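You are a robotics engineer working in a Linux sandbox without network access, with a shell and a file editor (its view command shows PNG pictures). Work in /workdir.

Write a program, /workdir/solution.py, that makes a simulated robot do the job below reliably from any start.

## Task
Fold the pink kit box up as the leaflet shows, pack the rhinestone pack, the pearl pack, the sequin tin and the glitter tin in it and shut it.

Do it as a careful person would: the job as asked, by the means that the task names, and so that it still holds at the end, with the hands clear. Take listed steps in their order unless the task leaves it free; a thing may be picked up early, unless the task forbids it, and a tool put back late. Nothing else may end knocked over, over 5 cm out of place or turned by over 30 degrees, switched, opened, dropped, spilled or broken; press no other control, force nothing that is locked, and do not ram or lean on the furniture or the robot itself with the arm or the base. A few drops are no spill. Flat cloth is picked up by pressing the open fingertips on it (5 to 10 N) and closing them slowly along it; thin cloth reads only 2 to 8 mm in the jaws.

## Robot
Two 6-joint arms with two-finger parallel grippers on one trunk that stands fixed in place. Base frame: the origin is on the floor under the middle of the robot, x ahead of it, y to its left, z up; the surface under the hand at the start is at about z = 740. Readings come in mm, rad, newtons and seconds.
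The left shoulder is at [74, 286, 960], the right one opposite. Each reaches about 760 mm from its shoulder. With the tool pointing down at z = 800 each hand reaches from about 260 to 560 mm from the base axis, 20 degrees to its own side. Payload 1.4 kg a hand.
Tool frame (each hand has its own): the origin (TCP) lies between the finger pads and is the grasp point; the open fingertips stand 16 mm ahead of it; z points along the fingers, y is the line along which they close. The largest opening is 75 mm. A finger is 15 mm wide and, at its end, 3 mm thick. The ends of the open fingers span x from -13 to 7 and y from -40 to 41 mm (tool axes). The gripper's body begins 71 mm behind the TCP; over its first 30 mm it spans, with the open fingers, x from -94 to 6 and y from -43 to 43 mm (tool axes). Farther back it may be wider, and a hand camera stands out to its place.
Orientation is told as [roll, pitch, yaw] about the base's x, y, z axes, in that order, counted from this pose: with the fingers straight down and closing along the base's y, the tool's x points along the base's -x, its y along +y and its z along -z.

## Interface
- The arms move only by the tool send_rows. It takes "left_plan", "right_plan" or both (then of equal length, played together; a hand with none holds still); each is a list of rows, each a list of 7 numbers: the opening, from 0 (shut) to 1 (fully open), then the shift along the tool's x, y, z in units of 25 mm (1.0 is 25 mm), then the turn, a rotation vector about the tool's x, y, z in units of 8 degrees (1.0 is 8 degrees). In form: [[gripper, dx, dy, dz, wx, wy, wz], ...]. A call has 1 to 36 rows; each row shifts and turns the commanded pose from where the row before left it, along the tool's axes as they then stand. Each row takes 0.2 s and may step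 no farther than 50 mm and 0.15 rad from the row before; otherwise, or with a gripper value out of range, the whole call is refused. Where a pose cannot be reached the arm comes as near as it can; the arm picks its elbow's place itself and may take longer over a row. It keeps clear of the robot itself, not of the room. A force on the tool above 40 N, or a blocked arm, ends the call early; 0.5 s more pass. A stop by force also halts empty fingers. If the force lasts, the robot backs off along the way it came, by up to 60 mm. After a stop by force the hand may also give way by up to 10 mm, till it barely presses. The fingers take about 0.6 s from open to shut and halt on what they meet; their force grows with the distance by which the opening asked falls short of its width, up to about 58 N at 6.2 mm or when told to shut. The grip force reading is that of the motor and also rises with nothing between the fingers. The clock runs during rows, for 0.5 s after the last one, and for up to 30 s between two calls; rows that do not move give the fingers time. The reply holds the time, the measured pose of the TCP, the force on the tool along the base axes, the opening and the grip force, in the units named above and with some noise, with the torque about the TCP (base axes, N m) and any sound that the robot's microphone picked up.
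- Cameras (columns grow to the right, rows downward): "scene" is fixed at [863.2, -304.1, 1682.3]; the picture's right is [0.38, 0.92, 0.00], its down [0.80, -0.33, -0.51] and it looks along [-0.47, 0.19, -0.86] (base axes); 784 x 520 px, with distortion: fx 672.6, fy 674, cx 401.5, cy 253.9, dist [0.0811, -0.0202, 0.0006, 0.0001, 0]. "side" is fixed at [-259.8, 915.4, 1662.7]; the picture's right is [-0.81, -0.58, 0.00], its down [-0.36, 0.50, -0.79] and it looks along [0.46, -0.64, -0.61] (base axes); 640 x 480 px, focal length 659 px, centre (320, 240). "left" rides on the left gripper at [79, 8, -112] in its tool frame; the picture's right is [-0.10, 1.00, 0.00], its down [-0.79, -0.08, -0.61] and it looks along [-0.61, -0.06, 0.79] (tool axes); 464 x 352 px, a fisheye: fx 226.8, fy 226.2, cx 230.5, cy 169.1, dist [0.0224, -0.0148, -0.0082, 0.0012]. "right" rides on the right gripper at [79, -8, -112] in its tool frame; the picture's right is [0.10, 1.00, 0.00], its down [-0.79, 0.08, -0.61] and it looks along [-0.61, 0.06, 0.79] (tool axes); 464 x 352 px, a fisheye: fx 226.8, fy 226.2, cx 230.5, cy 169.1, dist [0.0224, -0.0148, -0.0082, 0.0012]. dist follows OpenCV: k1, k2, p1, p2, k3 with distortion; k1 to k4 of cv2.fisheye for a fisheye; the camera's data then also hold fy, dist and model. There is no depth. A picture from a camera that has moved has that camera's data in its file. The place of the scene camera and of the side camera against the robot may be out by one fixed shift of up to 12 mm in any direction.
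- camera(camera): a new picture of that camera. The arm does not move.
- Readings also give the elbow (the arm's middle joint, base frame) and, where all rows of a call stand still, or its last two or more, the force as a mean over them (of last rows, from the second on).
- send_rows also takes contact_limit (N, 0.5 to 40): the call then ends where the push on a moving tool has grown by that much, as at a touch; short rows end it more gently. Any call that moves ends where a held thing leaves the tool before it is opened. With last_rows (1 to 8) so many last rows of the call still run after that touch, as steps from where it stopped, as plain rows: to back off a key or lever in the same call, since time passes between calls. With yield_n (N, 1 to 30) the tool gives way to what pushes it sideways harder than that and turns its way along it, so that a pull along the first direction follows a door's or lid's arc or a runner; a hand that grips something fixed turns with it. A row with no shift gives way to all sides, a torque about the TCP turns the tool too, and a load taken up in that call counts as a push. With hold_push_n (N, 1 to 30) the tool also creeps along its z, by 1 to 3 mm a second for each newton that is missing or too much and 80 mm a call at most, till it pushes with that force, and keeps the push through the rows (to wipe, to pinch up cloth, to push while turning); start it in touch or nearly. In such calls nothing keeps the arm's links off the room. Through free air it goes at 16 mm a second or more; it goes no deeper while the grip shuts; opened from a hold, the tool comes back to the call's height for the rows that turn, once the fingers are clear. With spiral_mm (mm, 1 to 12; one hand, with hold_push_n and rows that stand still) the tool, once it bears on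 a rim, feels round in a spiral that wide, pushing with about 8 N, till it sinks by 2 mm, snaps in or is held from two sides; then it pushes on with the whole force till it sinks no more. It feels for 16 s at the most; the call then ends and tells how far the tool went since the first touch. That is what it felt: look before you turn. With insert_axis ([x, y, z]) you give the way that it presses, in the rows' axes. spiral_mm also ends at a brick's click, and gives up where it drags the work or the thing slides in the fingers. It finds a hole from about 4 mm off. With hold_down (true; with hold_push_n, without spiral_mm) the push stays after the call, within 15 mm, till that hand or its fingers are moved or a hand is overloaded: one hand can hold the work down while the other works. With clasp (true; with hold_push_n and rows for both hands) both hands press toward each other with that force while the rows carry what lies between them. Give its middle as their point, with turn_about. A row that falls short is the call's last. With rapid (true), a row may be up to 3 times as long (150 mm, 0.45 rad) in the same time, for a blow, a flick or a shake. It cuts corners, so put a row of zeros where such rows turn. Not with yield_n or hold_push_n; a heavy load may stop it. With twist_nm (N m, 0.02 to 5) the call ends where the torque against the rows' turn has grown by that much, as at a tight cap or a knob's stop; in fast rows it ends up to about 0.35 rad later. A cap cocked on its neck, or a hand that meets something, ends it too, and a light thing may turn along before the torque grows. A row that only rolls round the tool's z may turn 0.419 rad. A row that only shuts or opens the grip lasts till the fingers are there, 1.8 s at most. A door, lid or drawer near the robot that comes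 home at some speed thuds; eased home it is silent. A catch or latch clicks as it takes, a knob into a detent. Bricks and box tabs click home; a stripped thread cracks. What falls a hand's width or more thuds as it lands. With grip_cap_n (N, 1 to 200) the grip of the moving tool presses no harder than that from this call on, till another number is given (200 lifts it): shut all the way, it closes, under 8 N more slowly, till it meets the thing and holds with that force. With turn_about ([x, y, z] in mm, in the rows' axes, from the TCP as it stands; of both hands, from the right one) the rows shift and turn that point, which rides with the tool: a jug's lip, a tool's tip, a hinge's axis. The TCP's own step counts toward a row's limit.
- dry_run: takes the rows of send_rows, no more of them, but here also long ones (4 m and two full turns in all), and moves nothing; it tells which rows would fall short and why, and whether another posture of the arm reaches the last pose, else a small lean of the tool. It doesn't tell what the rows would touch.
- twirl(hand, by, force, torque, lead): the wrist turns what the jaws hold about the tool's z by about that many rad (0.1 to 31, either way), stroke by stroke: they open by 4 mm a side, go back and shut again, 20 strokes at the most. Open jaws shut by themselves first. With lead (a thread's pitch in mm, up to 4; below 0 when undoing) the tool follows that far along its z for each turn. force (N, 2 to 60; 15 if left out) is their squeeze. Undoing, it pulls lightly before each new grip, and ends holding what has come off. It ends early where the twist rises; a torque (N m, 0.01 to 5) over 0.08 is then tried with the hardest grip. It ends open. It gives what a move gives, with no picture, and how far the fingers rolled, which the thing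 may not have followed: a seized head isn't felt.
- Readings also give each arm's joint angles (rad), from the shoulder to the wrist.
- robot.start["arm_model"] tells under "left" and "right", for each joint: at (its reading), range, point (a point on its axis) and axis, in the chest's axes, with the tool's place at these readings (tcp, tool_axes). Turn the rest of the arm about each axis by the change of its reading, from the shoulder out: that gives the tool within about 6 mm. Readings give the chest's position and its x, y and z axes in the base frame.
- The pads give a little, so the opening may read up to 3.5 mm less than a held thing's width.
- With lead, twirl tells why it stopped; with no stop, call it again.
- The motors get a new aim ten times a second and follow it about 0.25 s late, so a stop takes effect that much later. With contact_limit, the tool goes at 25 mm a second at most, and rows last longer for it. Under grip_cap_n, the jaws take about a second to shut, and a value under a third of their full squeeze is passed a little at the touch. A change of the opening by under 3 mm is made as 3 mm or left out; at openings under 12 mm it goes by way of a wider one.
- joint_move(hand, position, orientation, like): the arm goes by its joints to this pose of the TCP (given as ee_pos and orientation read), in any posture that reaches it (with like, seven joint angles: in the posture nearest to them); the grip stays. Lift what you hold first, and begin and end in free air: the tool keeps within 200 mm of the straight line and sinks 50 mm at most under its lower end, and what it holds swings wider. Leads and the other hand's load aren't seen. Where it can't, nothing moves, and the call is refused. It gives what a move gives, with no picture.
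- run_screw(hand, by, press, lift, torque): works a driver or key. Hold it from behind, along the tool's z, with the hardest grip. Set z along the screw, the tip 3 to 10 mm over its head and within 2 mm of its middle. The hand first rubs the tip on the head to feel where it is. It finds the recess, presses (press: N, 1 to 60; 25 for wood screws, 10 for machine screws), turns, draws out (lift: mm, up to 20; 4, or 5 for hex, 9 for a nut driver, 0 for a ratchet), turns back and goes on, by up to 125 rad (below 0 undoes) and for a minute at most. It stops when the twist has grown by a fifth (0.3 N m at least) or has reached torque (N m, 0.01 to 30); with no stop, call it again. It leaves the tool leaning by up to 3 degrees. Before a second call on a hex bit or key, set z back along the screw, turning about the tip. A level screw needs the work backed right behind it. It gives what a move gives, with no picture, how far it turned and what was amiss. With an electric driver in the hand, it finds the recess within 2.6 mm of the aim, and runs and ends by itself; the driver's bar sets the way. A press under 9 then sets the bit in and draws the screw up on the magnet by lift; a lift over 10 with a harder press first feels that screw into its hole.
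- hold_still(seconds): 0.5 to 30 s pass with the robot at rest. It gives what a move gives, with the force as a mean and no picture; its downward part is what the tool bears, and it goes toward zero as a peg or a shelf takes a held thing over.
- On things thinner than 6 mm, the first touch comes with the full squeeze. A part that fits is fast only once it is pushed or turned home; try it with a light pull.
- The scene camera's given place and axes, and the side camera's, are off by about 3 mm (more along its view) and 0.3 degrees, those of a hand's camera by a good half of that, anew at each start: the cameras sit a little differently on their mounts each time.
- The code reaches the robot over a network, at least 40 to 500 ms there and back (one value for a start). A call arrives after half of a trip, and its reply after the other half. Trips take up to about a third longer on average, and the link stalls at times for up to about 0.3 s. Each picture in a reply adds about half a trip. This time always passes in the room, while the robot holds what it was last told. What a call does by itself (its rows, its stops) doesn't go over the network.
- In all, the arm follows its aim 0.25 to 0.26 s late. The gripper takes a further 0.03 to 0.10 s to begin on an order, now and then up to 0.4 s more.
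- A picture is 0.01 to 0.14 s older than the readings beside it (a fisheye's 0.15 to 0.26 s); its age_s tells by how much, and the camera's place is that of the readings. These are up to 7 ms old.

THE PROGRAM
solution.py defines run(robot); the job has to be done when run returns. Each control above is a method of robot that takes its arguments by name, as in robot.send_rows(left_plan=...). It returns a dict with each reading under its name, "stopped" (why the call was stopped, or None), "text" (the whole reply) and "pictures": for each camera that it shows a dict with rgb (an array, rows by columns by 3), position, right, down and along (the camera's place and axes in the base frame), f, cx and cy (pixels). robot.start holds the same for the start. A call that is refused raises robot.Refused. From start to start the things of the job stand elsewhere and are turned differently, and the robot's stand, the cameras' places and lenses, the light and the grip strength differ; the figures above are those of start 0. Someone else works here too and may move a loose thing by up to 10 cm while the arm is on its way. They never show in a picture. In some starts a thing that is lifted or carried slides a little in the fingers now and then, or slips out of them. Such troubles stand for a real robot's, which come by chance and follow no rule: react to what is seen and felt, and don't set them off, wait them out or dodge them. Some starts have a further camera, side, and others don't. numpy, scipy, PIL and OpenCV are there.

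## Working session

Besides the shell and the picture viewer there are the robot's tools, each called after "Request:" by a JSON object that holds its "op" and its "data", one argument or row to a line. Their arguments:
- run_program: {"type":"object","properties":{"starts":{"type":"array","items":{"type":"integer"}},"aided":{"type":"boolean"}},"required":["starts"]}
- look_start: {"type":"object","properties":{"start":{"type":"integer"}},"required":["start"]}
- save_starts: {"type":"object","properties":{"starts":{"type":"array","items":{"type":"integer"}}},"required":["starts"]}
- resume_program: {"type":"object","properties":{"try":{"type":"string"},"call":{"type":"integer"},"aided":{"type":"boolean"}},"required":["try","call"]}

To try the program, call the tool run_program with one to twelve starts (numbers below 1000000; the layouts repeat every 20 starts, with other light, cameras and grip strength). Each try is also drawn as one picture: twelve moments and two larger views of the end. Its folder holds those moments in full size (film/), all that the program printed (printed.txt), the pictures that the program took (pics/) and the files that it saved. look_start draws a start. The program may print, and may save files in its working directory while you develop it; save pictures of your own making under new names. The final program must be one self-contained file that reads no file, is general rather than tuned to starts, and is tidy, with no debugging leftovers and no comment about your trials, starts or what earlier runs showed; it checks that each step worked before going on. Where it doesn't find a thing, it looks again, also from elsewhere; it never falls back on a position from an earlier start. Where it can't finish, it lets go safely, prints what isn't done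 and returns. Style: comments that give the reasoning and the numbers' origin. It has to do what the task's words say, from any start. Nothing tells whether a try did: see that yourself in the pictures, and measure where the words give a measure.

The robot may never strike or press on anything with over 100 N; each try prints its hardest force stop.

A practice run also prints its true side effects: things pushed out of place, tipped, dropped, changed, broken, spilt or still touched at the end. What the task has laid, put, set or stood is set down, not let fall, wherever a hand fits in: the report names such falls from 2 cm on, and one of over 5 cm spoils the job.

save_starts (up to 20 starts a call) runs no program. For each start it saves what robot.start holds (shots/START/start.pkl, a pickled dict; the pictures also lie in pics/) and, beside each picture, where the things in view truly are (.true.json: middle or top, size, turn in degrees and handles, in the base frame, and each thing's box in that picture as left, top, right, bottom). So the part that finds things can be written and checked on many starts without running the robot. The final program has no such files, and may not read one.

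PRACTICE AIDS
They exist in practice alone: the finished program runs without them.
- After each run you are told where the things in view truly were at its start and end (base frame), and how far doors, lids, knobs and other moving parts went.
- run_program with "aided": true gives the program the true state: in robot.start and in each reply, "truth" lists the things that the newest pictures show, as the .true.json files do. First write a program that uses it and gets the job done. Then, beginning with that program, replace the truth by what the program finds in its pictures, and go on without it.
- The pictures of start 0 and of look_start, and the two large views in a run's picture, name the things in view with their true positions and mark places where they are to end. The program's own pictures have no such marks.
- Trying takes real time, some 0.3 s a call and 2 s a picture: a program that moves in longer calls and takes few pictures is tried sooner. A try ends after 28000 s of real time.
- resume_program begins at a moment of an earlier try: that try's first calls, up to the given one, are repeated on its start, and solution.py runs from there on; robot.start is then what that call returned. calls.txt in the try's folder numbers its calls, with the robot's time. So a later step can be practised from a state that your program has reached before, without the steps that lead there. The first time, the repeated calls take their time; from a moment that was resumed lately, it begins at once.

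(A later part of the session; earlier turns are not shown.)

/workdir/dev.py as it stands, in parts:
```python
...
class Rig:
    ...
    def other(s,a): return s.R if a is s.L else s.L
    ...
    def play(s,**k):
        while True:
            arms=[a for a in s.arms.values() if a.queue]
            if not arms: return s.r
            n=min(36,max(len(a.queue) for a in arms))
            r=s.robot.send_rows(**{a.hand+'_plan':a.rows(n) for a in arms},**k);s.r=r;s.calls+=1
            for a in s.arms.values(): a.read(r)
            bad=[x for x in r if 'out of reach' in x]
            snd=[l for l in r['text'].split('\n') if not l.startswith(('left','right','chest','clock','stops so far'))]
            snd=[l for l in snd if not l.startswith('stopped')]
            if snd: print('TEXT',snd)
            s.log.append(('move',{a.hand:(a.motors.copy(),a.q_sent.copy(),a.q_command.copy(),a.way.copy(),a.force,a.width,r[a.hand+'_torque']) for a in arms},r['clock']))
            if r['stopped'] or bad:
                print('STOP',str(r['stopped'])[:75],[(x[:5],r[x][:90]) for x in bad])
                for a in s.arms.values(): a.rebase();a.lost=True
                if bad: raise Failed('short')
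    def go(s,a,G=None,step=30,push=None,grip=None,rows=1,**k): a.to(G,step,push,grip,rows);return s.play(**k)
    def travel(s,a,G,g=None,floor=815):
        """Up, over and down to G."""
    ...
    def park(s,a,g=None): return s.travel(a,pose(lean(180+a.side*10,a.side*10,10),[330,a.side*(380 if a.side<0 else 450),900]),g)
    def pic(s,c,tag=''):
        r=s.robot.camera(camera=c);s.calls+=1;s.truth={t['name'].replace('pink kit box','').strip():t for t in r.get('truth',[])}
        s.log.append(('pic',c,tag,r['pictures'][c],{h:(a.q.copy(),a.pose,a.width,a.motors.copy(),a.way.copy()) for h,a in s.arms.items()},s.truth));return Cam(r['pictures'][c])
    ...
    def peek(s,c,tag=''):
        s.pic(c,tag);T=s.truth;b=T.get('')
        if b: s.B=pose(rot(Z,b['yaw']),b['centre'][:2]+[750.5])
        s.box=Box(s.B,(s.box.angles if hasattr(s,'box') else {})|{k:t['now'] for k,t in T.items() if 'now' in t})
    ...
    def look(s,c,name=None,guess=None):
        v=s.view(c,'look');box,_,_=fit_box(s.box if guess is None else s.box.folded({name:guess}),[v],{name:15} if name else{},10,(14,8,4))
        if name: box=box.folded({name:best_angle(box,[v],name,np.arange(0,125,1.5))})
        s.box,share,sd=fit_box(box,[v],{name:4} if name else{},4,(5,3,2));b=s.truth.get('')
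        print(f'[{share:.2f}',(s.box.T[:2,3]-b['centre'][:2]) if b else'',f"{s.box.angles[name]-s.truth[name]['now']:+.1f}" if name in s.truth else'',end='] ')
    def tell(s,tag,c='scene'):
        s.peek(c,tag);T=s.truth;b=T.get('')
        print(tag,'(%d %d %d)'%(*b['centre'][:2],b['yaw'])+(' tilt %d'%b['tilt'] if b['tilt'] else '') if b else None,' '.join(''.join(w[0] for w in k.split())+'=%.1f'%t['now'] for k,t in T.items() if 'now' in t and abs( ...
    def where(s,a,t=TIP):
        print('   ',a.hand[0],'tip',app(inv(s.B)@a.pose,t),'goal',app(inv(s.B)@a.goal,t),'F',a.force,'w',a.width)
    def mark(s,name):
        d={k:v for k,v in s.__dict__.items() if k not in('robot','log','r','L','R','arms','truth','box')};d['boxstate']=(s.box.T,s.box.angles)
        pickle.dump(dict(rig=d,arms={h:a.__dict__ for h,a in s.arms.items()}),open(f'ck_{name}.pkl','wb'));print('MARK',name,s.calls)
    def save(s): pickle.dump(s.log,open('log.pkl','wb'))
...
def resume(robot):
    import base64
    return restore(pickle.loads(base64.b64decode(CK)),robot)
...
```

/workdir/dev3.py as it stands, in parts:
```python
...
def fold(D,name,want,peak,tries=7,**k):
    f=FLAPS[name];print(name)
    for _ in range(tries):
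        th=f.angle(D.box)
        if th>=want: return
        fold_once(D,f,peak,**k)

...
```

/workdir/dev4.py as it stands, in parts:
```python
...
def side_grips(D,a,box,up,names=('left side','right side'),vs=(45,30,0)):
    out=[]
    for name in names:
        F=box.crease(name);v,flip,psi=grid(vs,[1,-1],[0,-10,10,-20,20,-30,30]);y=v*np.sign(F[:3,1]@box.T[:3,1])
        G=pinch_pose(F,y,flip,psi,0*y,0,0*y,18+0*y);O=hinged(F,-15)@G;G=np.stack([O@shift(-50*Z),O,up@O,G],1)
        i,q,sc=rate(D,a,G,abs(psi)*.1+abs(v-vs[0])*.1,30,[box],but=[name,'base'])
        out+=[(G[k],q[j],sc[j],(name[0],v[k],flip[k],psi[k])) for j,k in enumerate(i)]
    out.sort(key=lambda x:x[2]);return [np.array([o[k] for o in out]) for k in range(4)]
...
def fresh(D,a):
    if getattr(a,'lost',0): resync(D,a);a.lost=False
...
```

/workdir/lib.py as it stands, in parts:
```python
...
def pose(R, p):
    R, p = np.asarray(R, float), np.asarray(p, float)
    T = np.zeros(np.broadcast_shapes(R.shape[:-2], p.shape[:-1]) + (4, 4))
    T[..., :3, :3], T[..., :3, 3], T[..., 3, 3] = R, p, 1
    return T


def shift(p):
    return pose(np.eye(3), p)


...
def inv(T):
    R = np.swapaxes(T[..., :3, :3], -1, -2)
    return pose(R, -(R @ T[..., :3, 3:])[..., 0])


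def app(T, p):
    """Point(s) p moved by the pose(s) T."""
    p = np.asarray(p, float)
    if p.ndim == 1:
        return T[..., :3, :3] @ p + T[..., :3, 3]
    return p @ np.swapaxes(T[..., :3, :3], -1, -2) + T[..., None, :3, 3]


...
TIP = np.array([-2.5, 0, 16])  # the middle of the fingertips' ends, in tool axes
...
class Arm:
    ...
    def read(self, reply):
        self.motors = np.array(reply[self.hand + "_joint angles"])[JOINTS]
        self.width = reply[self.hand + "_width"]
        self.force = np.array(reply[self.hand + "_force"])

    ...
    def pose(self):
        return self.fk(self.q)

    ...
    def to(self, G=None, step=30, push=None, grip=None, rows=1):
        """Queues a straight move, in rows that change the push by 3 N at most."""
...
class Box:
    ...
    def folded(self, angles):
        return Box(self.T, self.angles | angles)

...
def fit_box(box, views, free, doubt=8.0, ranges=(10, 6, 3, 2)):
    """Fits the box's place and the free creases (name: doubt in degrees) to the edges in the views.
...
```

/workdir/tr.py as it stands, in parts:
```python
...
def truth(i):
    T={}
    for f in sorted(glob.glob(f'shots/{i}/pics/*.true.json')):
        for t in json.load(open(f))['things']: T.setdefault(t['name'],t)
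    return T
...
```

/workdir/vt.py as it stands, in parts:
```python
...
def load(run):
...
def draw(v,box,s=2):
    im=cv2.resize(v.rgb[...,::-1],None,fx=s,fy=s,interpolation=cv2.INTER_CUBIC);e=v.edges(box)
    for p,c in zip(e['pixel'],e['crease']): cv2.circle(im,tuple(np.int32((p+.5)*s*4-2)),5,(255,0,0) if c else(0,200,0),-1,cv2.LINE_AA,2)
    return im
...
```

```bash
cd /workdir && cat dev3.py dev4.py e4.py e14.py e15.py e16.py mk.sh mock.py
```

```text
class Flap:
    """Panels that are folded up together about one crease; those in `bent` share the angle."""
    def __init__(s,chain,bent,ys): s.chain,s.bent,s.ys,s.name=chain,bent,ys,next(iter(chain))
    def angle(s,box): return sum(box.angles[n] for n in s.bent)
    def at(s,box,t):
        second=min(t/2,7+t/18) if len(s.bent)>1 else 0
        return box.folded(dict(zip(s.bent,(t-second,second))))
    def face(s,box,t):
        ang=s.at(box,t).angles;p=np.zeros(2);h=0;pts=[]
        for n,l in s.chain.items():
            h+=math.radians(ang[n]);e=np.array([math.cos(h),math.sin(h)]);up=np.array([-e[1],e[0]])
            pts.append(p-1.5*up+np.outer(np.linspace(0,l,math.ceil(l)+1),e));p=p+l*e
        return np.vstack(pts+[p+1.5*up])
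FLAPS={'right side':Flap({'right side':53},['right side'],[0,-28,28,-55,55]),'left side':Flap({'left side':53},['left side'],[0,-28,28,-55,55]),
 'inner wall':Flap({'wall top':7,'inner wall':50.5},['wall top','inner wall'],[0,-15,15]),
 'front wall':Flap({'front wall':53,'wall top':7,'inner wall':50.5},['front wall'],[0,-15,15]),
 'right lid wing':Flap({'right lid wing':45.5},['right lid wing'],[10,-5,25]),'left lid wing':Flap({'left lid wing':45.5},['left lid wing'],[-10,5,-25]),
 'lid flap':Flap({'lid flap':46.3},['lid flap'],[0,-15,15])}
def in_jaws(face,tilt,d):
    """Points as (across the jaws, up the pads) from the inner fingertip, which stands d inside the crease."""
    t=math.radians(tilt);return (face-[-d,1.5+3*max(0,math.sin(t))])@spin(2,t)[:2,:2]
def opening(face,tilt,d):
    p=in_jaws(face,tilt,d);p=p[p[:,1]>-.5];return p[:,0].max() if len(p) else -99
def lead(a,q,push):
    return np.linalg.norm((a.nominal(q+a.give(q,push))-a.nominal(q))[...,:3,3],axis=-1)
def plan_fold(D,f,tops,arms=None):
    F=D.box.crease(f.name);best=None;th=f.angle(D.box);d=min(14 if th<3.5 else 20 if th<20 else 58,71-f.face(D.box,th)[:,0].max())
    y,flip,psi,top=grid(f.ys,[1,-1],[0,-12,12,-24,24],tops)
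    G=np.stack([pinch_pose(F,y,flip,psi,t+0*top,w,x,z) for t,w,x,z in((-2,75,-d,1.5),(top,55,-d,4),(top,75,-d,4),(0,75,-min(d,25),65))],1)
    for a in arms or(D.L,D.R):
        a.touch=TIP;q=a.ik(G)[0][:,:3];soft=np.maximum(0,lead(a,q[:,1],-(22 if th<25 else 18)*Z)-103);qc=q+a.give(q,-18*Z);sp=np.minimum(qc-a.limits[:,0],a.limits[:,1]-qc).min((1,2))
        cost=abs(psi)*.2+abs(y-f.ys[0])*.02+(max(tops)-top)*.7+np.maximum(0,.06-sp)*300+soft*1.5+np.maximum(0,lead(a,q[:,0],-22*Z)-70)*.2
        i,q,sc=rate(D,a,G,cost,75,[D.box],but=[*f.chain,PANELS[f.name][0]]+(['base'] if 'wall top' in f.chain else[]),push=22)
        if len(i) and(best is None or sc[0]<best[0]): best=sc[0],a,y[i[0]],flip[i[0]],psi[i[0]],top[i[0]]
    if best is None: raise Failed('no pinch '+f.name)
    print('  choose',best[1].hand[0],*best[2:],end=' ');return best[1:]
def fold_once(D,f,peak,hold=7,N=22):
    box=D.box;F=box.crease(f.name);th0=th=max(0,f.angle(box));B0=box.T;out=[];first=th<3.5
    a,y,flip,psi,top=plan_fold(D,f,[17] if first else [36,30,24] if th<43 else [32,26,20])
    if getattr(D,'busy',None)!=a.hand: D.park(D.other(a));D.busy=a.hand
    P=lambda t,w,d,up=0:pinch_pose(F,y,flip,psi,t,w,-d,1.5+3*max(0,math.sin(math.radians(t)))+up)
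    inner=lambda w:app(inv(P(0,75,0)),app(F,[0,y,0]))*[1,w/75,1];g=lambda:D.r[a.hand+'_grasp_force']
    def press(G): return -Z*min(N,N*103/lead(a,a.ik(G)[0],-N*Z))
    face=f.face(box,th);k=face[:,0].argmax();d=min(14 if first else 20 if th<20 else 58,71-face[k,0]);t=-2.3 if face[k,1]<6 else 0
    w0=min(75,d+face[k,0]+8);above=P(t,w0,d,max(25,face[:,1].max()+10))
    if gap(a.goal,above)[0]>70 or gap(a.goal,above)[1]>.6: D.travel(a,above,w0)
    if getattr(a,'lost',0): D.go(a,above,grip=w0);resync(D,a);a.lost=False
    a.touch=inner(10 if t<0 else w0)
    a.to(above,15,grip=w0).to(P(t,w0,d,7),12).to(P(t,w0,d),3,-3*Z).to(push=press(P(t,w0,d)))
    w=min(72,d+face[k,0]);s0=max(0,in_jaws(face[k],t,d)[1]);ok=True
    if th<43:
        w-=3;d-=1;a.to(P(t,w+1,d),3,grip=w,rows=2).to(rows=1);D.play();out.append(f'{g():.0f}');a.touch=inner(w*.7)
        for _ in range(3 if th<12 else 0):
            if g()<9.5: w-=3.05;d-=2 if g()>3 else 0;D.go(a,grip=w,rows=2);out.append(f'{g():.0f}')
        out.append('|');slow=not first and th0<22
        for t in np.linspace(t,top,math.ceil((top-t)/(5 if first or slow else 7.5))+1)[1:]:
            while in_jaws(f.face(box,th)[k],t,d)[1]<s0 and th<110: th+=.5
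            need=in_jaws(f.face(box,th)[k],t,d)[0]-1
            if not first and(need<w-2 or slow and g()<6.5 and d>6): w=min(need,w-3.05);d-=need-w
            a.touch=inner(w);G=P(t,w+1,d);a.to(G,30,press(G),grip=w,rows=2).to(rows=4 if slow and t>12 else 1)
            if first or slow:
                D.play();out.append(f'{g():.0f}')
                if getattr(a,'lost',0) or (first or d<=6) and g()<6.3: ok=False;break
    if th0>=43 or ok and th-t>=36:
        th1,t1=th,t;peak=min(peak,110+.9*d)
        for th in np.linspace(th1,max(peak,th1),math.ceil(max(peak-th1,1)/6)+1)[1:]:
            face=f.face(box,th);tt=t1+(top-t1)*min(1,(th-th1)/max(105-th1,25));p=in_jaws(face[int(len(face)*.62)],0,d)
            if th>110: tt=min(tt,math.degrees(math.atan2(p[1],p[0])))
            if in_jaws(face,tt,d)[:,0].min()<2: break
            t=tt;w=opening(face,t,d);a.touch=inner(w*np.interp(th,[120,170],[1,0]));G=P(t,w,d);a.to(G,20,press(G),grip=w)
    D.play()
    if not getattr(a,'lost',0) and(th0>12 or g()>2): D.wait(hold)
    if VERB: D.pic(a.hand);out.append(f"is {D.truth.get(f.name,{}).get('now')}")
    out.append(f'aim {th:.0f} d {d:.0f} w {w:.0f} N {-a.push[2]:.0f}')
    rest=max(th0,.65*(th-11));face=f.face(box,rest);back=min(d,66-face[:,0].max())
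    if th>140: a.to(P(25,w,d),10)
    a.touch=inner(75);a.to(P(min(max(t,25*(th>140)),30),w,d),10,-10*Z).to(P(min(max(t,25*(th>140)),30),75,d),10,grip=75,rows=2).to(P(min(t,15),75,d,8),12,0*Z).to(P(0,75,back,max(45,face[:,1].max()+15)),15);D.play();D.look(a.hand,f.name,rest)
    print(' '.join(out),f'-> {f.angle(D.box):.1f} drift {((D.box.T-B0)[:3,3]@F[:3,0]):.0f}')
VERB=True
def fold(D,name,want,peak,tries=7,**k):
    f=FLAPS[name];print(name)
    for _ in range(tries):
        th=f.angle(D.box)
        if th>=want: return
        fold_once(D,f,peak,**k)

FINGERS=np.array([[x,s*(3+.25*(16-z)),z] for z,lo in((16,-10),(10,-13),(4,-16),(-3,-20),(-9,-25),(-15,-30),(-21,-36)) for x in(5,lo) for s in(1,-1)])
def hold(D,o,HG,N=16):
    D.travel(o,HG[0],0);o.touch=TIP
    if getattr(o,'lost',0): resync(D,o);o.lost=False
    o.to(shift(8*Z)@HG[1],15).to(HG[1],4,-3*Z).to(push=-N*Z);D.play()
def unhold(D,o): o.to(push=0*Z).to(shift(70*Z)@o.goal,15);D.play()
def ear_poses(box,name,R,angles,r=38):
    C=box.crease(name);h=C[:3,1]*np.sign(C[2,1]);p=(FINGERS-TIP)@np.swapaxes(R,1,2);low=p@h<25;G=[]
    for t in np.radians(angles):
        e=C[:3,0]*math.cos(t)+C[:3,2]*math.sin(t);n=C[:3,2]*math.cos(t)-C[:3,0]*math.sin(t)
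        tip=C[:3,3]+e*(r-((p@e)*low).sum(1)/low.sum(1))[:,None]-n*(1.5+np.where(low,p@n,-99).max(1))[:,None]
        G.append(pose(R,tip-R@TIP))
    return np.stack(G,1)
def fold_ear(D,name,peak=138):
    box=D.box;th0=box.angles[name];sv=-1 if 'front' in name else 1;opts=[];angles=np.r_[np.linspace(th0-16,peak,12)]
    pts=[(0,-sv*v) for v in(175,115,60)]+[(u,sv*-175) for u in(-55,55)]+[(u,-175) for u in(-55,55)];pc=[0,0,3,1,1,4,4]
    for a in(D.L,D.R):
        az=heading(box.crease(name)[:3,3]-a.foot);xh,tw,by=grid(np.arange(-105,106,15),np.arange(-90,91,30),[0,10,20,30,40]);m=(by>0)|(tw==0);xh,tw,by=xh[m],tw[m],by[m]
        G=ear_poses(box,name,lean(az+180+xh,az+tw,by),angles);G=np.concatenate([shift(45*Z)@G[:,:1],G],1)
        i,q,sc=rate(D,a,G,by*.25+abs(xh)*.01,0,[box,box.folded({PANELS[name][0]:93})],but=[name]);q=q[:,[0,1,4,7,10,12]]
        if len(i): opts.append((a,(G[i],q,sc,np.c_[xh,tw,by][i],0),holders(D,D.other(a),pts,pc,[box,box.folded({name:90})])))
    a,G,HG,_=pair(D,opts);o=D.other(a);B0=box.T
    if getattr(o,'held',None) is None or gap(o.held,HG[1])[0]>3:
        for b in(a,o):
            if getattr(b,'held',None) is not None: unhold(D,b);b.held=None
        D.park(a);hold(D,o,HG);o.held=HG[1]
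    D.travel(a,G[0],0);a.touch=TIP;fresh(D,a)
    for g in G[1:]: a.to(g,12)
    D.play();D.wait(8);D.peek(a.hand);top=dict(D.box.angles)
    expect={name:.65*(peak-11)}
    for g in G[-2:5:-1]: a.to(g,12)
    D.go(a,shift(50*Z)@a.goal,15);D.peek(a.hand);side=PANELS[name][0]
    print(name,f'peak {top[name]:.0f} side {top[side]:.0f} -> {D.box.angles[name]:.1f} side {D.box.angles[side]:.0f} drift',(D.box.T-B0)[:2,3])
def about(box,point,axis,deg):
    T=box.T@shift(point);return T@pose(rot(axis,deg),np.zeros(3))@inv(T)
def hinged(F,deg): return F@pose(spin(1,-math.radians(deg)),np.zeros(3))@inv(F)
def side_grips(D,a,box,up,names=('left side','right side'),vs=(45,30,0)):
    out=[]
    for name in names:
        F=box.crease(name);v,flip,psi=grid(vs,[1,-1],[0,-10,10,-20,20,-30,30]);y=v*np.sign(F[:3,1]@box.T[:3,1])
        G=pinch_pose(F,y,flip,psi,0*y,0,0*y,18+0*y);O=hinged(F,-15)@G;G=np.stack([O@shift(-50*Z),O,up@O,G],1)
        i,q,sc=rate(D,a,G,abs(psi)*.1+abs(v-vs[0])*.1,30,[box],but=[name,'base'])
        out+=[(G[k],q[j],sc[j],(name[0],v[k],flip[k],psi[k])) for j,k in enumerate(i)]
    out.sort(key=lambda x:x[2]);return [np.array([o[k] for o in out]) for k in range(4)]
SWEEP=[(135,70,-50,0),(135,26,-50,0),(95,26,-50,0),(55,32,-50,0),(22,42,-45,0),(2,52,-38,40),(-10,63,-33,46),(-30,59,-30,40),(-32,40,-15,35),(-24,24,-4,26),(-12,16,0,13)]
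def fresh(D,a):
    if getattr(a,'lost',0): resync(D,a);a.lost=False
def roll_front(D):
    box=D.box;F=box.crease('front wall');a,o=D.R,D.L;up=about(box,[0,349,-1.5],X,-7)
    flip,psi=grid([1,-1],[0,-10,10,-20,20]);G=np.stack([pinch_pose(F,0*psi,flip,psi,t+0*psi,w,x+0*psi,z+0*psi) for x,z,t,w in SWEEP],1)
    i,q,sc=rate(D,a,G,abs(psi)*.4,30,[box],but=['front wall','wall top','inner wall','left front ear','right front ear'])
    _,G,HG,(flip,psi)=pair(D,[(a,(G[i],q,sc,np.c_[flip,psi][i],45),side_grips(D,o,box,up))])
    def st(tag,c='right'):
        D.tell(tag,c);F=D.box.crease('front wall');print('     err',(app(inv(F)@a.pose,TIP)-app(inv(F)@a.goal,TIP))[::2],'w',a.width,'g',D.r['right_grasp_force'])
    D.park(a);D.travel(o,HG[0],30);o.touch=TIP;fresh(D,o)
    o.to(HG[1],12).to(grip=0,rows=4);D.play()
    D.go(o,HG[2],8);D.travel(a,G[0],0);a.touch=TIP;fresh(D,a)
    D.go(a,G[1],12);D.go(a,G[2],8)
    o.to(HG[1],6).to(push=-12*Z);a.to(G[3],7);D.play();st('down')
    for k,(x,z,t,w) in enumerate(SWEEP[4:]):
        F=D.box.crease('front wall');D.go(a,pinch_pose(F,0,flip,psi,t,w,x,z),8,push=-1.5*F[:3,0]*(k<4)-1.5*Z*(k>2),grip=w)
        if k==0: D.go(o,HG[3],5)
        st((x,z))
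        if k==1: D.mark('b')
    D.go(a,pinch_pose(F,0,flip,psi,0,0,-3.5,16),3,push=0*Z,grip=0,rows=3);D.wait(2);st('squeezed')
    D.go(a,grip=35,rows=3);D.go(a,shift(70*Z)@a.goal,15);st('free')
    o.to(push=0*Z).to(grip=30,rows=3).to(HG[3]@shift(-50*Z),15);D.play();st('end','scene')
ROLL=[(55,105,-25,65,0,0),(48,80,-25,65,0,0),(-8,80,-22,65,1,0),(-25,72,-15,65,2,2),(-34,56,-10,65,2,4),(-32,42,-5,55,1,6),(-29,30,0,36,0,7),(-26,12,0,30,0,7),(-16,6,0,19,0,4)]
def roll_over(D):
    box=D.box;F=box.crease('front wall');a,o=D.R,D.L
    flip,psi=grid([1,-1],[0,-10,10,-20,20]);G=np.stack([pinch_pose(F,0*psi,flip,psi,t+0*psi,w,x+0*psi,z+0*psi) for x,z,t,w,_,_ in ROLL],1)
    i,q,sc=rate(D,a,G,abs(psi)*.4,30,[box],but=['front wall','wall top','inner wall','left front ear','right front ear','base'])
    _,G,HG,(flip,psi)=pair(D,[(a,(G[i],q,sc,np.c_[flip,psi][i],45),side_grips(D,o,box,np.eye(4),['left side']))])
    def err(): return (app(inv(F)@a.pose,TIP)-app(inv(F)@a.goal,TIP))[::2]
    def st(tag,c='right'): D.tell(tag,c);print('     err',err(),'w',a.width,'g',D.r['right_grasp_force'],'push',-a.push[2])
    D.park(a);D.travel(o,HG[0],30);o.touch=TIP;o.to(HG[1],12).to(grip=0,rows=4).to(HG[3],5).to(push=-12*Z);D.play()
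    D.travel(a,shift(20*Z)@G[0],65);D.peek('right');F=D.box.crease('front wall');more=0
    for x,z,t,w,fx,fz in ROLL:
        D.go(a,pinch_pose(F,0,flip,psi,t,w,x,z),6,push=-fx*F[:3,0]-(fz+more)*Z,grip=w)
        while err()[1]>6 and fz+more<20: more+=3;D.go(a,push=-fx*F[:3,0]-(fz+more)*Z,rows=2)
        if x<-10: st((x,z))
    D.go(a,pinch_pose(F,0,flip,psi,0,0,-3.5,6),3,push=-3*Z,grip=0,rows=3);D.wait(2);st('squeezed');D.mark('a')
    D.go(a,push=0*Z,grip=35,rows=3);D.go(a,shift(80*Z)@a.goal,15);st('free')
    o.to(push=0*Z).to(grip=30,rows=3).to(HG[3]@shift(-50*Z),15);D.play();st('end','scene');D.mark('b')
def run(robot):
    D=Rig(robot);L,R=D.L,D.R
    try:
        D.B=truth_box(robot.start['truth']);D.B0=D.B.copy();cal_all(D);D.park(L,0);D.mark('cal')
        xh,tw,by=grid([90,-90],np.arange(-60,61,15),np.arange(0,41,5));Rl=lean(xh,tw,by)
        P=[[-146,30,40],[-146,30,-3],[-126,30,-3],[-85,30,35]]
        G=np.stack([D.B@tip_at(Rl,p) for p in P],1);i,q=D.choose(L,G,np.abs(by*np.cos(np.radians(tw))-25)*.5+np.abs(by*np.sin(np.radians(tw)))*.5,0);print(xh[i],tw[i],by[i]);Rl=Rl[i]
        hold(D,R,[[10,-40],[20,-60],[20,-110]],q,0)
        D.travel(L,G[i,0],0);D.go(L,D.B@tip_at(Rl,[-146,30,12]),10);D.where(L)
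        for z in(4,0,-4): D.go(L,D.B@tip_at(Rl,[-146,30,z]),4);D.where(L)
        D.pic('left');D.mark('down')
        for u in(-138,-132,-126): D.go(L,D.B@tip_at(Rl,[u,30,-3]),3);D.where(L)
        D.tell('pushed','left')
        for p in([-126,30,5],[-122,30,14],[-112,30,24],[-100,30,32],[-85,30,35]):
            D.go(L,D.B@tip_at(Rl,p),3);D.where(L);D.tell('lift','left')
        D.go(L,D.B@tip_at(Rl,[-140,30,50]),5);D.tell('free','left');D.tell('free')
    finally: D.save()
def run(robot):
    D=resume(robot);D.L.lost=D.R.lost=True
    try:
        for n in('left back ear','right back ear','left front ear','right front ear'): fold_ear(D,n,162)
        for b in(D.L,D.R):
            if getattr(b,'held',None) is not None: unhold(D,b);b.held=None
        D.mark('a');roll_front(D);D.mark('c')
    except Failed as e: print('NOTE',e)
    finally: D.save()
def run(robot):
    D=resume(robot)
    try:
        D.go(D.R,shift([0,-50,20])@D.R.goal,15);D.tell('start');roll_over(D)
    except Failed as e: print('NOTE',e)
    finally: D.save()
def run(robot):
    D=resume(robot);a,o=D.R,D.L;flip,psi=-1,0;F=D.box.crease('front wall');P=lambda t,w,x,z:pinch_pose(F,0,flip,psi,t,w,x,z)
    def st(tag,c='right'): D.tell(tag,c);print('     tip',app(inv(F)@a.pose,TIP)[::2],'w',a.width,'g',D.r['right_grasp_force'],'F',a.force)
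    try:
        for cap,N in((10,15),(16,22),(24,26)):
            D.go(a,push=0*Z,grip=14,rows=3);D.go(a,P(0,0,-3.5,36),6);st('up')
            D.go(a,grip=0,rows=6,grip_cap_n=cap);st('squeezed')
            D.go(a,P(0,0,-3.5,22),3,push=-N*Z);D.wait(1);st('pushed')
            if D.box.angles['wall top']>84: break
        D.mark('a')
        D.go(a,push=0*Z,grip=35,rows=3,grip_cap_n=200);st('free');D.go(a,shift(80*Z)@a.goal,15)
        o.to(push=0*Z).to(grip=30,rows=3).to(shift(60*Z)@o.goal,15);D.play();st('end','scene');D.mark('b')
    except Failed as e: print('NOTE',e)
    finally: D.save()
#!/bin/bash
# usage: mk.sh exp.py [checkpoint.pkl]
cat head.py geo.py arm.py camc.py box.py see.py flat.py dev.py dev2.py dev3.py dev4.py > lib.py; cat lib.py $1 > solution.py
[ -n "$2" ] && echo "CK='$(base64 -w0 $2)'" >> solution.py
python3 -m py_compile solution.py
"""Kinematic dry run of solution.py: catches crashes and reach failures before a real run."""
import sys,runpy,numpy as np,os,io,contextlib
from tr import *
n=int(sys.argv[1]) if len(sys.argv)>1 else 10
ns=runpy.run_path('solution.py');G=ns['run'].__globals__
def find(k):
    f=sys._getframe(2)
    while f:
        if k in f.f_locals and not f.f_code.co_filename.endswith('mock.py'): return f.f_locals
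        f=f.f_back
def tell(D,tag,c='scene'):
    D.truth={}
    if not hasattr(D,'box'): D.box=G['Box'](D.B)
    l=find('rest')
    if l and 'f' in l: D.box=l['f'].at(D.box,l['rest'])
    l=find('expect')
    if l: D.box=D.box.folded(l['expect'])
    print(tag)
G['Rig'].look=lambda D,*a:tell(D,'');G['Rig'].pic=lambda D,*a:setattr(D,'truth',{});G['Rig'].tell=tell;G['Rig'].peek=lambda D,c,tag='':tell(D,'')
class Robot:
    class Refused(Exception): pass
    def __init__(s): s.start=start(n);s.T=truth(n);s.start['truth']=list(s.T.values());s.last=dict(s.start);s.rows=0
    def reply(s,**k):
        r=dict(s.last);r.update(stopped=None,text='clock',truth=list(s.T.values()));r.update(k);return r
    def send_rows(s,**k):
        D=sys._getframe(1).f_locals['s']
        for h in('left','right'):
            a=D.arms[h]
            if h+'_plan' in k:
                s.last[h+'_joint angles']=list(np.insert(a.q_sent-a.backlash*a.way,2,0));s.last[h+'_width']=75*k[h+'_plan'][-1][0];s.last[h+'_grasp_force']=10
                assert 1<=len(k[h+'_plan'])<=36 and all(0<=r[0]<=1 for r in k[h+'_plan'])
                if G['gap'](a.command,a.nominal(a.q_command))[0]>1: print('NOTE clipped',G['gap'](a.command,a.nominal(a.q_command)))
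            else: s.last[h+'_joint angles']=list(np.insert(a.motors,2,0))
        return s.reply()
    def camera(s,camera): return s.reply()
    def hold_still(s,seconds): return s.reply()
    def joint_move(s,**k): return s.reply()
os.makedirs('/tmp/mock',exist_ok=True);r=Robot();os.chdir('/tmp/mock');out=io.StringIO()
try:
    with contextlib.redirect_stdout(out): ns['run'](r)
    print('mock ok');print('\n'.join(l[:int(os.environ.get('W',60))] for l in out.getvalue().split('\n') if 'choose' in l or 'NOTE' in l or '->' in l))
except Exception as e:
    import traceback;print('\n'.join(out.getvalue().split('\n')[-5:]));print(''.join(traceback.format_exc().split('\n',3)[3:])[-900:])
```

```bash
cd /workdir
cat lv.py vt.py; python3 - <<'E'
import pickle
L=pickle.load(open('runs/035_start10/log.pkl','rb'))
P=[x for x in L if x[0]=='pic']
for i,p in enumerate(P): print(i,p[1],p[2],{k:t.get('now') for k,t in p[5].items() if 'wing' in k or 'flap' in k or k=='lid'})
E
```

```text
import sys,glob,pickle,cv2,numpy as np
# usage: lv.py run [idx,idx] [scale] [cols] : pictures from a run's log
L=[e for e in pickle.load(open(glob.glob(f'runs/{sys.argv[1]}*')[0]+'/log.pkl','rb')) if e[0]=='pic']
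if len(sys.argv)<3: print([(i,e[1],e[2]) for i,e in enumerate(L)]);sys.exit()
s=float(sys.argv[3]) if len(sys.argv)>3 else 1
ims=[]
for i in sys.argv[2].split(','):
    im=L[int(i)][3]['rgb'][...,::-1]
    if im.shape[1]>700: im=im[50:402,230:694]
    elif im.shape[1]>500: im=im[60:412,90:554]
    ims.append(cv2.resize(im,None,fx=s,fy=s,interpolation=cv2.INTER_CUBIC if s>=1 else cv2.INTER_AREA))
c=min(int(sys.argv[4]) if len(sys.argv)>4 else 2,len(ims))
while len(ims)%c: ims.append(ims[0]*0)
cv2.imwrite('v/a.png',np.vstack([np.hstack(ims[i:i+c]) for i in range(0,len(ims),c)]))
import glob,pickle,time,sys
exec(open('lib.py').read())
def load(run):
    d=glob.glob(f'runs/{run}*')[0];D=restore(pickle.load(open(sorted(glob.glob(d+'/ck_*.pkl'))[0],'rb')));ang={}
    for e in pickle.load(open(d+'/log.pkl','rb')):
        if e[0]!='pic': continue
        _,c,tag,pic,arms,T=e;ang=ang|{k:t['now'] for k,t in T.items() if 'now' in t};b=T['']
        def view(pic=pic,arms=arms,c=c):
            bl=[D.arms[h].balls(arms[h][0],arms[h][2]) for h in arms];v=View(pic,[np.concatenate(x) for x in zip(*bl)])
            if c in arms: v.T=arms[c][1]@inv(D.arms[c].nominal(arms[c][3]))@v.T
            return v
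        yield c,tag,view,Box(pose(rot(Z,b['yaw']),b['centre'][:2]+[750.5]),ang),T
def draw(v,box,s=2):
    im=cv2.resize(v.rgb[...,::-1],None,fx=s,fy=s,interpolation=cv2.INTER_CUBIC);e=v.edges(box)
    for p,c in zip(e['pixel'],e['crease']): cv2.circle(im,tuple(np.int32((p+.5)*s*4-2)),5,(255,0,0) if c else(0,200,0),-1,cv2.LINE_AA,2)
    return im
def short(k): return ''.join(w[0] for w in k.split())
if __name__=='__main__':
    rng=np.random.default_rng(0);ims=[];show=[int(i) for i in sys.argv[3].split(',')] if len(sys.argv)>3 else[]
    for i,(c,tag,view,box,T) in enumerate(load(sys.argv[1])):
        if i%int(sys.argv[2]) and i not in show: continue
        v=view();free={k:8 for k,t in box.angles.items() if t>3 and k!='inner wall'};t0=time.time()
        b0=Box(box.T@pose(rot(Z,rng.normal()*1),[*rng.normal(size=2)*3,0]),box.angles|{k:box.angles[k]+rng.normal()*4 for k in free})
        b,share,sd=fit_box(b0,[v],free);d=inv(box.T)@b.T
        print(i,c[0],'%.2f'%share,d[:2,3],'%.1f'%heading(d[:3,0]),' '.join('%s %.0f%+.1f(%.1f)'%(short(k),box.angles[k],b.angles[k]-box.angles[k],sd[k]) for k in free),'%.1fs'%(time.time()-t0))
        if i in show: ims.append(cv2.resize(draw(v,b),(696,528),interpolation=cv2.INTER_AREA))
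    if ims: cv2.imwrite('v/a.png',np.hstack(ims))
0 right pressed {'lid flap': 0.0}
1 right free {'lid flap': 0.0}
2 left  {'lid flap': 19.4, 'lid': 0.1, 'left lid wing': 1.0, 'right lid wing': 0.3}
3 left look {'lid flap': 6.0, 'lid': 0.1, 'left lid wing': 1.0, 'right lid wing': 0.3}
4 left  {'lid flap': 52.4, 'lid': 0.1, 'left lid wing': 1.0, 'right lid wing': 0.4}
5 left look {'lid flap': 27.8, 'lid': 0.1, 'left lid wing': 1.0, 'right lid wing': 0.4}
6 left  {'lid flap': 101.3, 'lid': 0.0, 'left lid wing': 1.0, 'right lid wing': 0.4}
7 left look {'lid flap': 61.0, 'lid': 0.0, 'left lid wing': 1.0, 'right lid wing': 0.4}
8 left  {'lid flap': 23.5, 'lid': -0.0, 'left lid wing': 1.0, 'right lid wing': 0.4}
9 left look {'lid flap': 23.5, 'lid': 0.0, 'left lid wing': 1.0, 'right lid wing': 0.4}
10 left  {'lid flap': 124.1, 'lid': -0.0, 'left lid wing': 1.0, 'right lid wing': 0.4}
11 left look {'lid flap': 72.7, 'lid': -0.0, 'left lid wing': 0.9, 'right lid wing': 0.4}
12 left  {'lid flap': 157.6, 'lid': 0.0, 'left lid wing': 0.9, 'right lid wing': 0.4}
13 left look {'lid flap': 93.8, 'lid': 0.0, 'left lid wing': 0.9, 'right lid wing': 0.4}
14 left  {'left lid wing': 23.4, 'lid': 0.1, 'lid flap': 93.8, 'right lid wing': 0.4}
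15 left look {'left lid wing': 8.6, 'lid': 0.1, 'lid flap': 93.8, 'right lid wing': 0.4}
16 left  {'left lid wing': 32.2, 'lid': 0.1, 'lid flap': 93.7, 'right lid wing': 0.3}
17 left look {'left lid wing': 14.2, 'lid': 0.1, 'lid flap': 93.7, 'right lid wing': 0.3}
18 left  {'left lid wing': 44.5, 'lid': 0.1, 'lid flap': 93.7, 'right lid wing': 0.3}
19 left look {'left lid wing': 22.9, 'lid': 0.0, 'lid flap': 93.7, 'right lid wing': 0.3}
20 left  {'left lid wing': 44.7, 'lid': 0.1, 'lid flap': 93.7, 'right lid wing': 0.3}
21 left look {'left lid wing': 22.8, 'lid': 0.0, 'lid flap': 93.7, 'right lid wing': 0.3}
22 left  {'left lid wing': 54.4, 'lid': 0.1, 'lid flap': 93.7, 'right lid wing': 0.3}
23 left look {'left lid wing': 27.2, 'lid': 0.0, 'lid flap': 93.7, 'right lid wing': 0.3}
```

```bash
cd /workdir && python3 - <<'E'
from vt import *
ims=[]
for i,(c,tag,view,box,T) in enumerate(load('035')):
    if i in(13,15,19,22):
        v=view();b,share,sd=fit_box(box,[v],{},3,(5,3,2));ims.append(cv2.resize(draw(v,b),(696,528),interpolation=cv2.INTER_AREA))
cv2.imwrite('v/a.png',np.vstack([np.hstack(ims[:2]),np.hstack(ims[2:])]))
E
```

```text
(no output)
```

View /workdir/v/a.png

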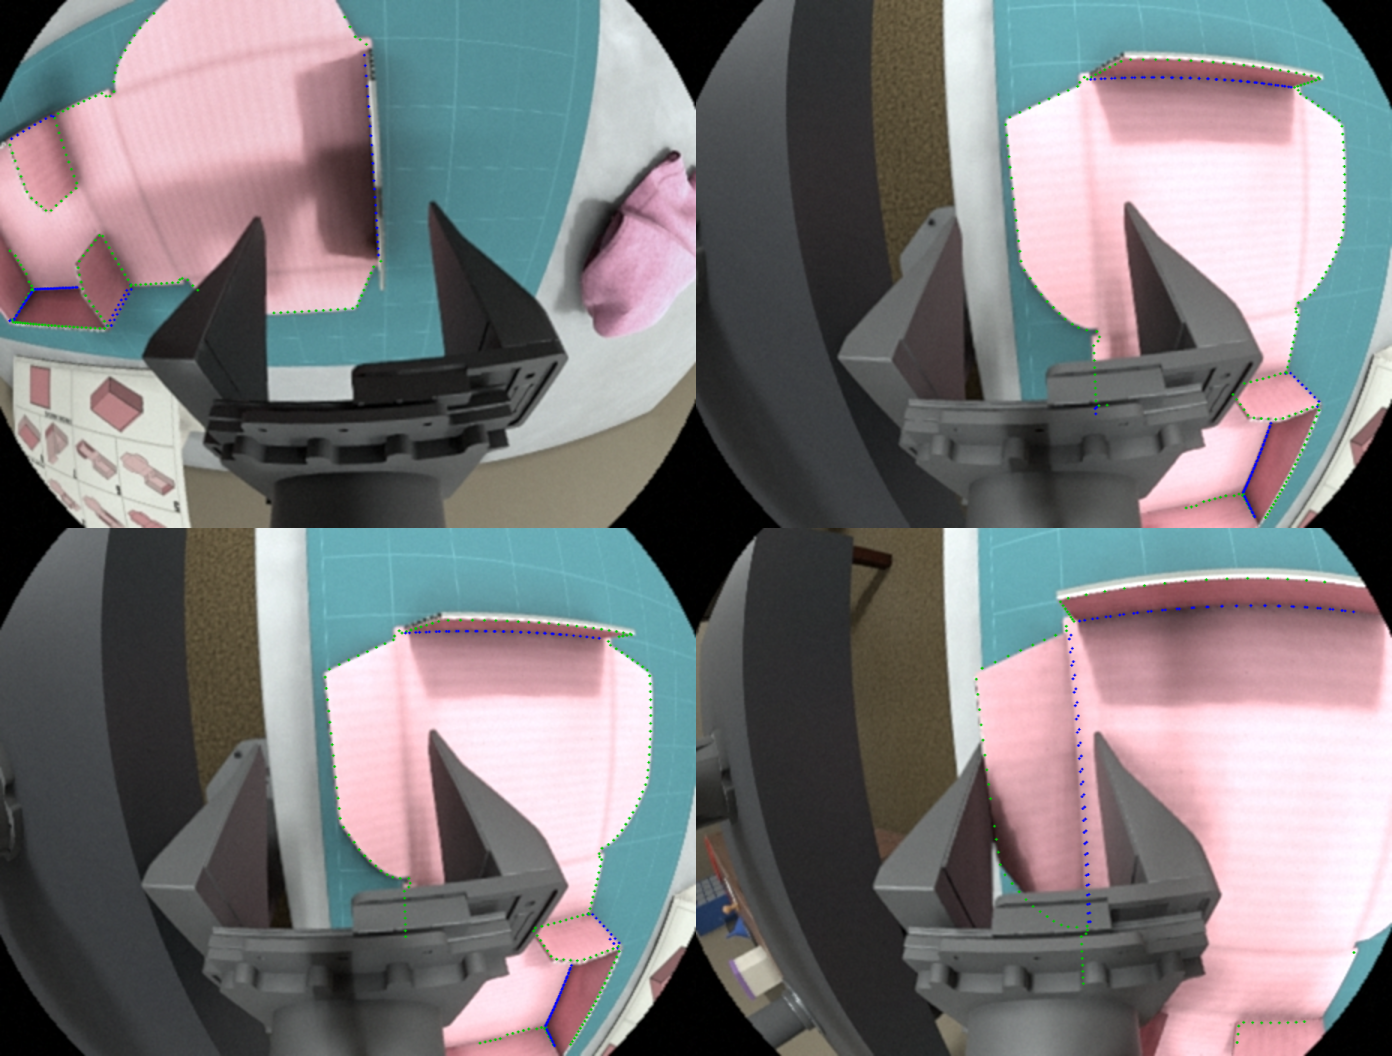

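```bash
cd /workdir && cat tr.py && python3 - <<'E'
from tr import *
import numpy as np
for i in range(20):
    T=truth(i);b=T['pink kit box'];c=np.array(b['centre'][:2]);a=np.radians(b['yaw']);R=np.array([[np.cos(a),np.sin(a)],[-np.sin(a),np.cos(a)]])
    bd=T.get('teal project board');
    s=' '.join('%s(%d,%d,%d,t%d)'%(k[0],*(R@(np.array(T[k]['centre'][:2])-c)),T[k]['centre'][2],T[k].get('tilt',0)) for k in('rhinestone pack','pearl pack','sequin tin','glitter tin') if k in T)
    print(i,c,b['yaw'],'board',(R@(np.array(bd['centre'][:2])-c)).round(),bd['yaw'],s)
print(T.keys());print(T['pearl pack'],T['sequin tin'],T['rhinestone pack'],T['glitter tin'],sep='\n')
E
```

```text
import json,glob,pickle
def truth(i):
    T={}
    for f in sorted(glob.glob(f'shots/{i}/pics/*.true.json')):
        for t in json.load(open(f))['things']: T.setdefault(t['name'],t)
    return T
def start(i): return pickle.load(open(f'shots/{i}/start.pkl','rb'))
0 [410. 119.] 3.0 board [-38. -59.] -89.0 r(-106,-399,758,t0) p(29,-433,758,t0) s(-91,-259,758,t0) g(-103,-509,755,t16)
1 [434. 218.] -1.0 board [-0.  2.] -91.0 r(-116,-403,758,t0) p(-14,-391,758,t0) s(122,-283,758,t0) g(-24,-232,758,t0)
2 [435.  95.] 1.0 board [0. 2.] -89.0 r(-6,-274,758,t0) p(154,-345,758,t0) s(131,-205,758,t0) g(77,-428,758,t0)
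3 [329. 206.] 1.0 board [0. 2.] -89.0 r(-41,-333,758,t0) p(144,-312,758,t0) s(34,-250,758,t0) g(65,-445,756,t20)
4 [312. 225.] 45.0 board [-0.  1.] -45.0 r(148,-244,758,t0) p(150,-355,758,t0) s(-96,-446,756,t20) g(77,-445,756,t20)
5 [430. 196.] 0.0 board [0. 2.] -90.0 r(-13,-442,757,t15) p(135,-279,758,t0) s(71,-431,758,t0) g(-139,-306,758,t0)
6 [440. 167.] 0.0 board [0. 1.] -90.0 r(156,-311,758,t0) p(35,-260,758,t0) s(142,-204,758,t0) g(-140,-203,758,t0)
7 [339.  39.] 0.0 board [0. 2.] -90.0 r(-61,-317,758,t0) p(16,-329,758,t0) s(117,-214,758,t0) g(-12,-429,758,t0)
8 [379. 113.] -8.0 board [  8. -51.] -89.0 r(22,-262,758,t0) p(222,-422,758,t0) s(125,-490,755,t16) g(-78,-368,758,t0)
9 [380. 204.] 0.0 board [0. 1.] -90.0 r(-125,-293,758,t0) p(67,-415,758,t0) s(-124,-376,758,t0) g(-6,-374,758,t0)
10 [385.  65.] -1.0 board [-0.  2.] -91.0 r(-15,-244,758,t0) p(-116,-185,758,t0) s(-101,-276,758,t0) g(-118,-366,758,t0)
11 [324. 164.] 0.0 board [0. 1.] -90.0 r(-115,-287,758,t0) p(-80,-391,758,t0) s(141,-224,758,t0) g(-128,-198,758,t0)
12 [326.  94.] 0.0 board [0. 2.] -90.0 r(-8,-437,758,t0) p(-114,-357,758,t0) s(132,-195,758,t0) g(77,-295,758,t0)
13 [482.  85.] -1.0 board [-0.  2.] -91.0 r(20,-455,754,t13) p(126,-414,758,t0) s(-122,-191,758,t0) g(145,-288,758,t0)
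14 [322. 184.] 0.0 board [0. 2.] -90.0 r(-56,-435,758,t0) p(30,-341,758,t0) s(-60,-330,758,t0) g(158,-335,758,t0)
15 [384. 194.] 0.0 board [0. 1.] -90.0 r(80,-455,755,t11) p(-42,-413,758,t0) s(132,-211,758,t0) g(-100,-289,758,t0)
16 [446. 139.] -3.0 board [-19. -40.] -90.0 r(-99,-282,758,t0) p(114,-258,758,t0) s(29,-241,758,t0) g(-116,-186,758,t0)
17 [430.  88.] 0.0 board [0. 2.] -90.0 r(-13,-297,758,t0) p(-38,-455,755,t10) s(84,-291,758,t0) g(-135,-383,758,t0)
18 [393. 225.] -7.0 board [ -2. -81.] -89.0 r(-87,-374,758,t0) p(168,-430,758,t0) s(-36,-522,758,t0) g(123,-231,758,t0)
19 [422. 193.] 0.0 board [0. 1.] -90.0 r(-44,-443,757,t14) p(59,-411,758,t0) s(-22,-268,758,t0) g(-132,-343,758,t0)
dict_keys(['pink kit box', 'rhinestone pack', 'pink kit box inside', 'pearl pack', 'sequin tin', 'glitter tin', 'pink kit box left front ear', 'pink kit box left side', 'pink kit box front wall', 'pink kit box wall top', 'teal project board', 'pink kit box inner wall', 'pink kit box left back ear', 'pink kit box back wall', 'pink kit box right front ear', 'pink kit box right side'])
{'name': 'pearl pack', 'centre': [481.0, -218.0, 758.0], 'size': [42.0, 60.0, 18.0], 'yaw': 142.0, 'tilt': 0, 'foot_top_z': [749.0, 767.0], 'box': [64, 166, 92, 195]}
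{'name': 'sequin tin', 'centre': [400.0, -75.0, 758.0], 'size': [45.0, 45.0, 18.0], 'yaw': 63.0, 'tilt': 0, 'foot_top_z': [749.0, 767.0], 'box': [107, 129, 133, 157]}
{'name': 'rhinestone pack', 'centre': [378.0, -250.0, 757.0], 'size': [42.0, 60.0, 18.0], 'yaw': -17.0, 'tilt': 14, 'foot_top_z': [740.0, 774.0], 'box': [37, 124, 65, 155]}
{'name': 'glitter tin', 'centre': [290.0, -150.0, 758.0], 'size': [45.0, 45.0, 18.0], 'yaw': -160.0, 'tilt': 0, 'foot_top_z': [749.0, 767.0], 'box': [56, 74, 86, 107]}
```

```bash
cd /workdir && python3 - <<'E'
s=open('dev.py').read()
s=s.replace("""            if snd: print('TEXT',snd)""","""            if snd: print('TEXT',snd)
            if any(w in r['text'] for w in('click','sound','heard','thud','micro')): print('HEARD',[l for l in r['text'].split('\\n') if any(w in l for w in('click','sound','heard','thud','micro'))])""")
s=s.replace("""s.box.angles[name]-s.truth[name]['now']:+.1f}" if name in s.truth else'',end='] ')""","""s.box.angles[name]-s.truth[name]['now']:+.1f}" if name in s.truth else'',end='] ')
        if name in s.truth: s.box=s.box.folded({name:s.truth[name]['now']})""")
open('dev.py','w').write(s)
s=open('dev3.py').read()
s=s.replace("    a.touch=inner(10 if t<0 else w0)\n","    D.go(a,above,15,grip=w0);settle(D,a)\n    a.touch=inner(10 if t<0 else w0)\n")
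open('dev3.py','w').write(s)
E
cat >> dev4.py <<'E'

def settle(D,a):
    e=a.q_goal-a.q;before=app(inv(a.goal)@a.pose,TIP)-TIP
    a.trim=a.trim+np.where(e*a.way>0,e,.5*e);D.go(a,rows=1);print('settle',before,app(inv(a.goal)@a.pose,TIP)-TIP,end=' ')
def drag(D,a,to):
    M=to@inv(D.box.T);G,q,sc,info=side_grips(D,a,D.box,M,vs=(0,20));G=G[0];D.park(D.other(a));D.busy=a.hand
    D.travel(a,G[0],30);a.touch=TIP;fresh(D,a);a.to(G[1],12).to(G[3],8).to(grip=0,rows=4).to(shift(2*Z)@G[3]).to(shift(2*Z)@M@G[3],8).to(M@G[3]).to(grip=25,rows=3).to(M@G[3]@shift(-55*Z),15);D.play();D.tell('dragged',a.hand)
E
cat > e18.py <<'E'
def run(robot):
    D=resume(robot);D.L.lost=D.R.lost=True
    try:
        D.peek('left');drag(D,D.R,pose(np.eye(3),[395,70,750.5]));D.peek('scene');D.box=D.box.folded({'lid flap':94})
        fold(D,'left lid wing',76,138,8);fold(D,'right lid wing',76,138,8);D.park(D.L);D.tell('end');D.pic('left');D.mark('a')
    except Failed as e: print('NOTE',e)
    finally: D.save()
E
./mk.sh e18.py runs/035_start10/ck_a.pkl && python3 mock.py 10
```

```text
mock ok
  choose l 5 -1 -24 17    resync None [ 0.  0. -0.]
10 | 10 10 10 10 is None aim 27 d 13 w 57 N 22 -> 10.2 drift
  choose l -10 -1 -24 36 settle [ 0.  0. -0.] [ 0.  0. -0.] 
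10 | 10 10 10 10 10 10 10 10 is None aim 62 d 18 w 53 N 22 -
  choose l 5 -1 -12 36 settle [ 0.  0. -0.] [ 0.  0. -0.] 
10 | is None aim 137 d 30 w 20 N 22 -> 82.2 drift 0
  choose l 10 1 0 17 settle [ 0.  0. -0.] [ 0.  0. -0.] 
10 | 10 10 10 10 is None aim 27 d 13 w 57 N 22 -> 10.3 drift
  choose l 10 1 24 36 settle [ 0.  0. -0.] [ 0. -0. -0.] 
10 | 10 10 10 10 10 10 10 10 is None aim 62 d 18 w 53 N 22 -
  choose l 10 1 0 30 settle [ 0.  0. -0.] [ 0.  0. -0.] 
10 | is None aim 138 d 31 w 21 N 20 -> 82.3 drift 0
```

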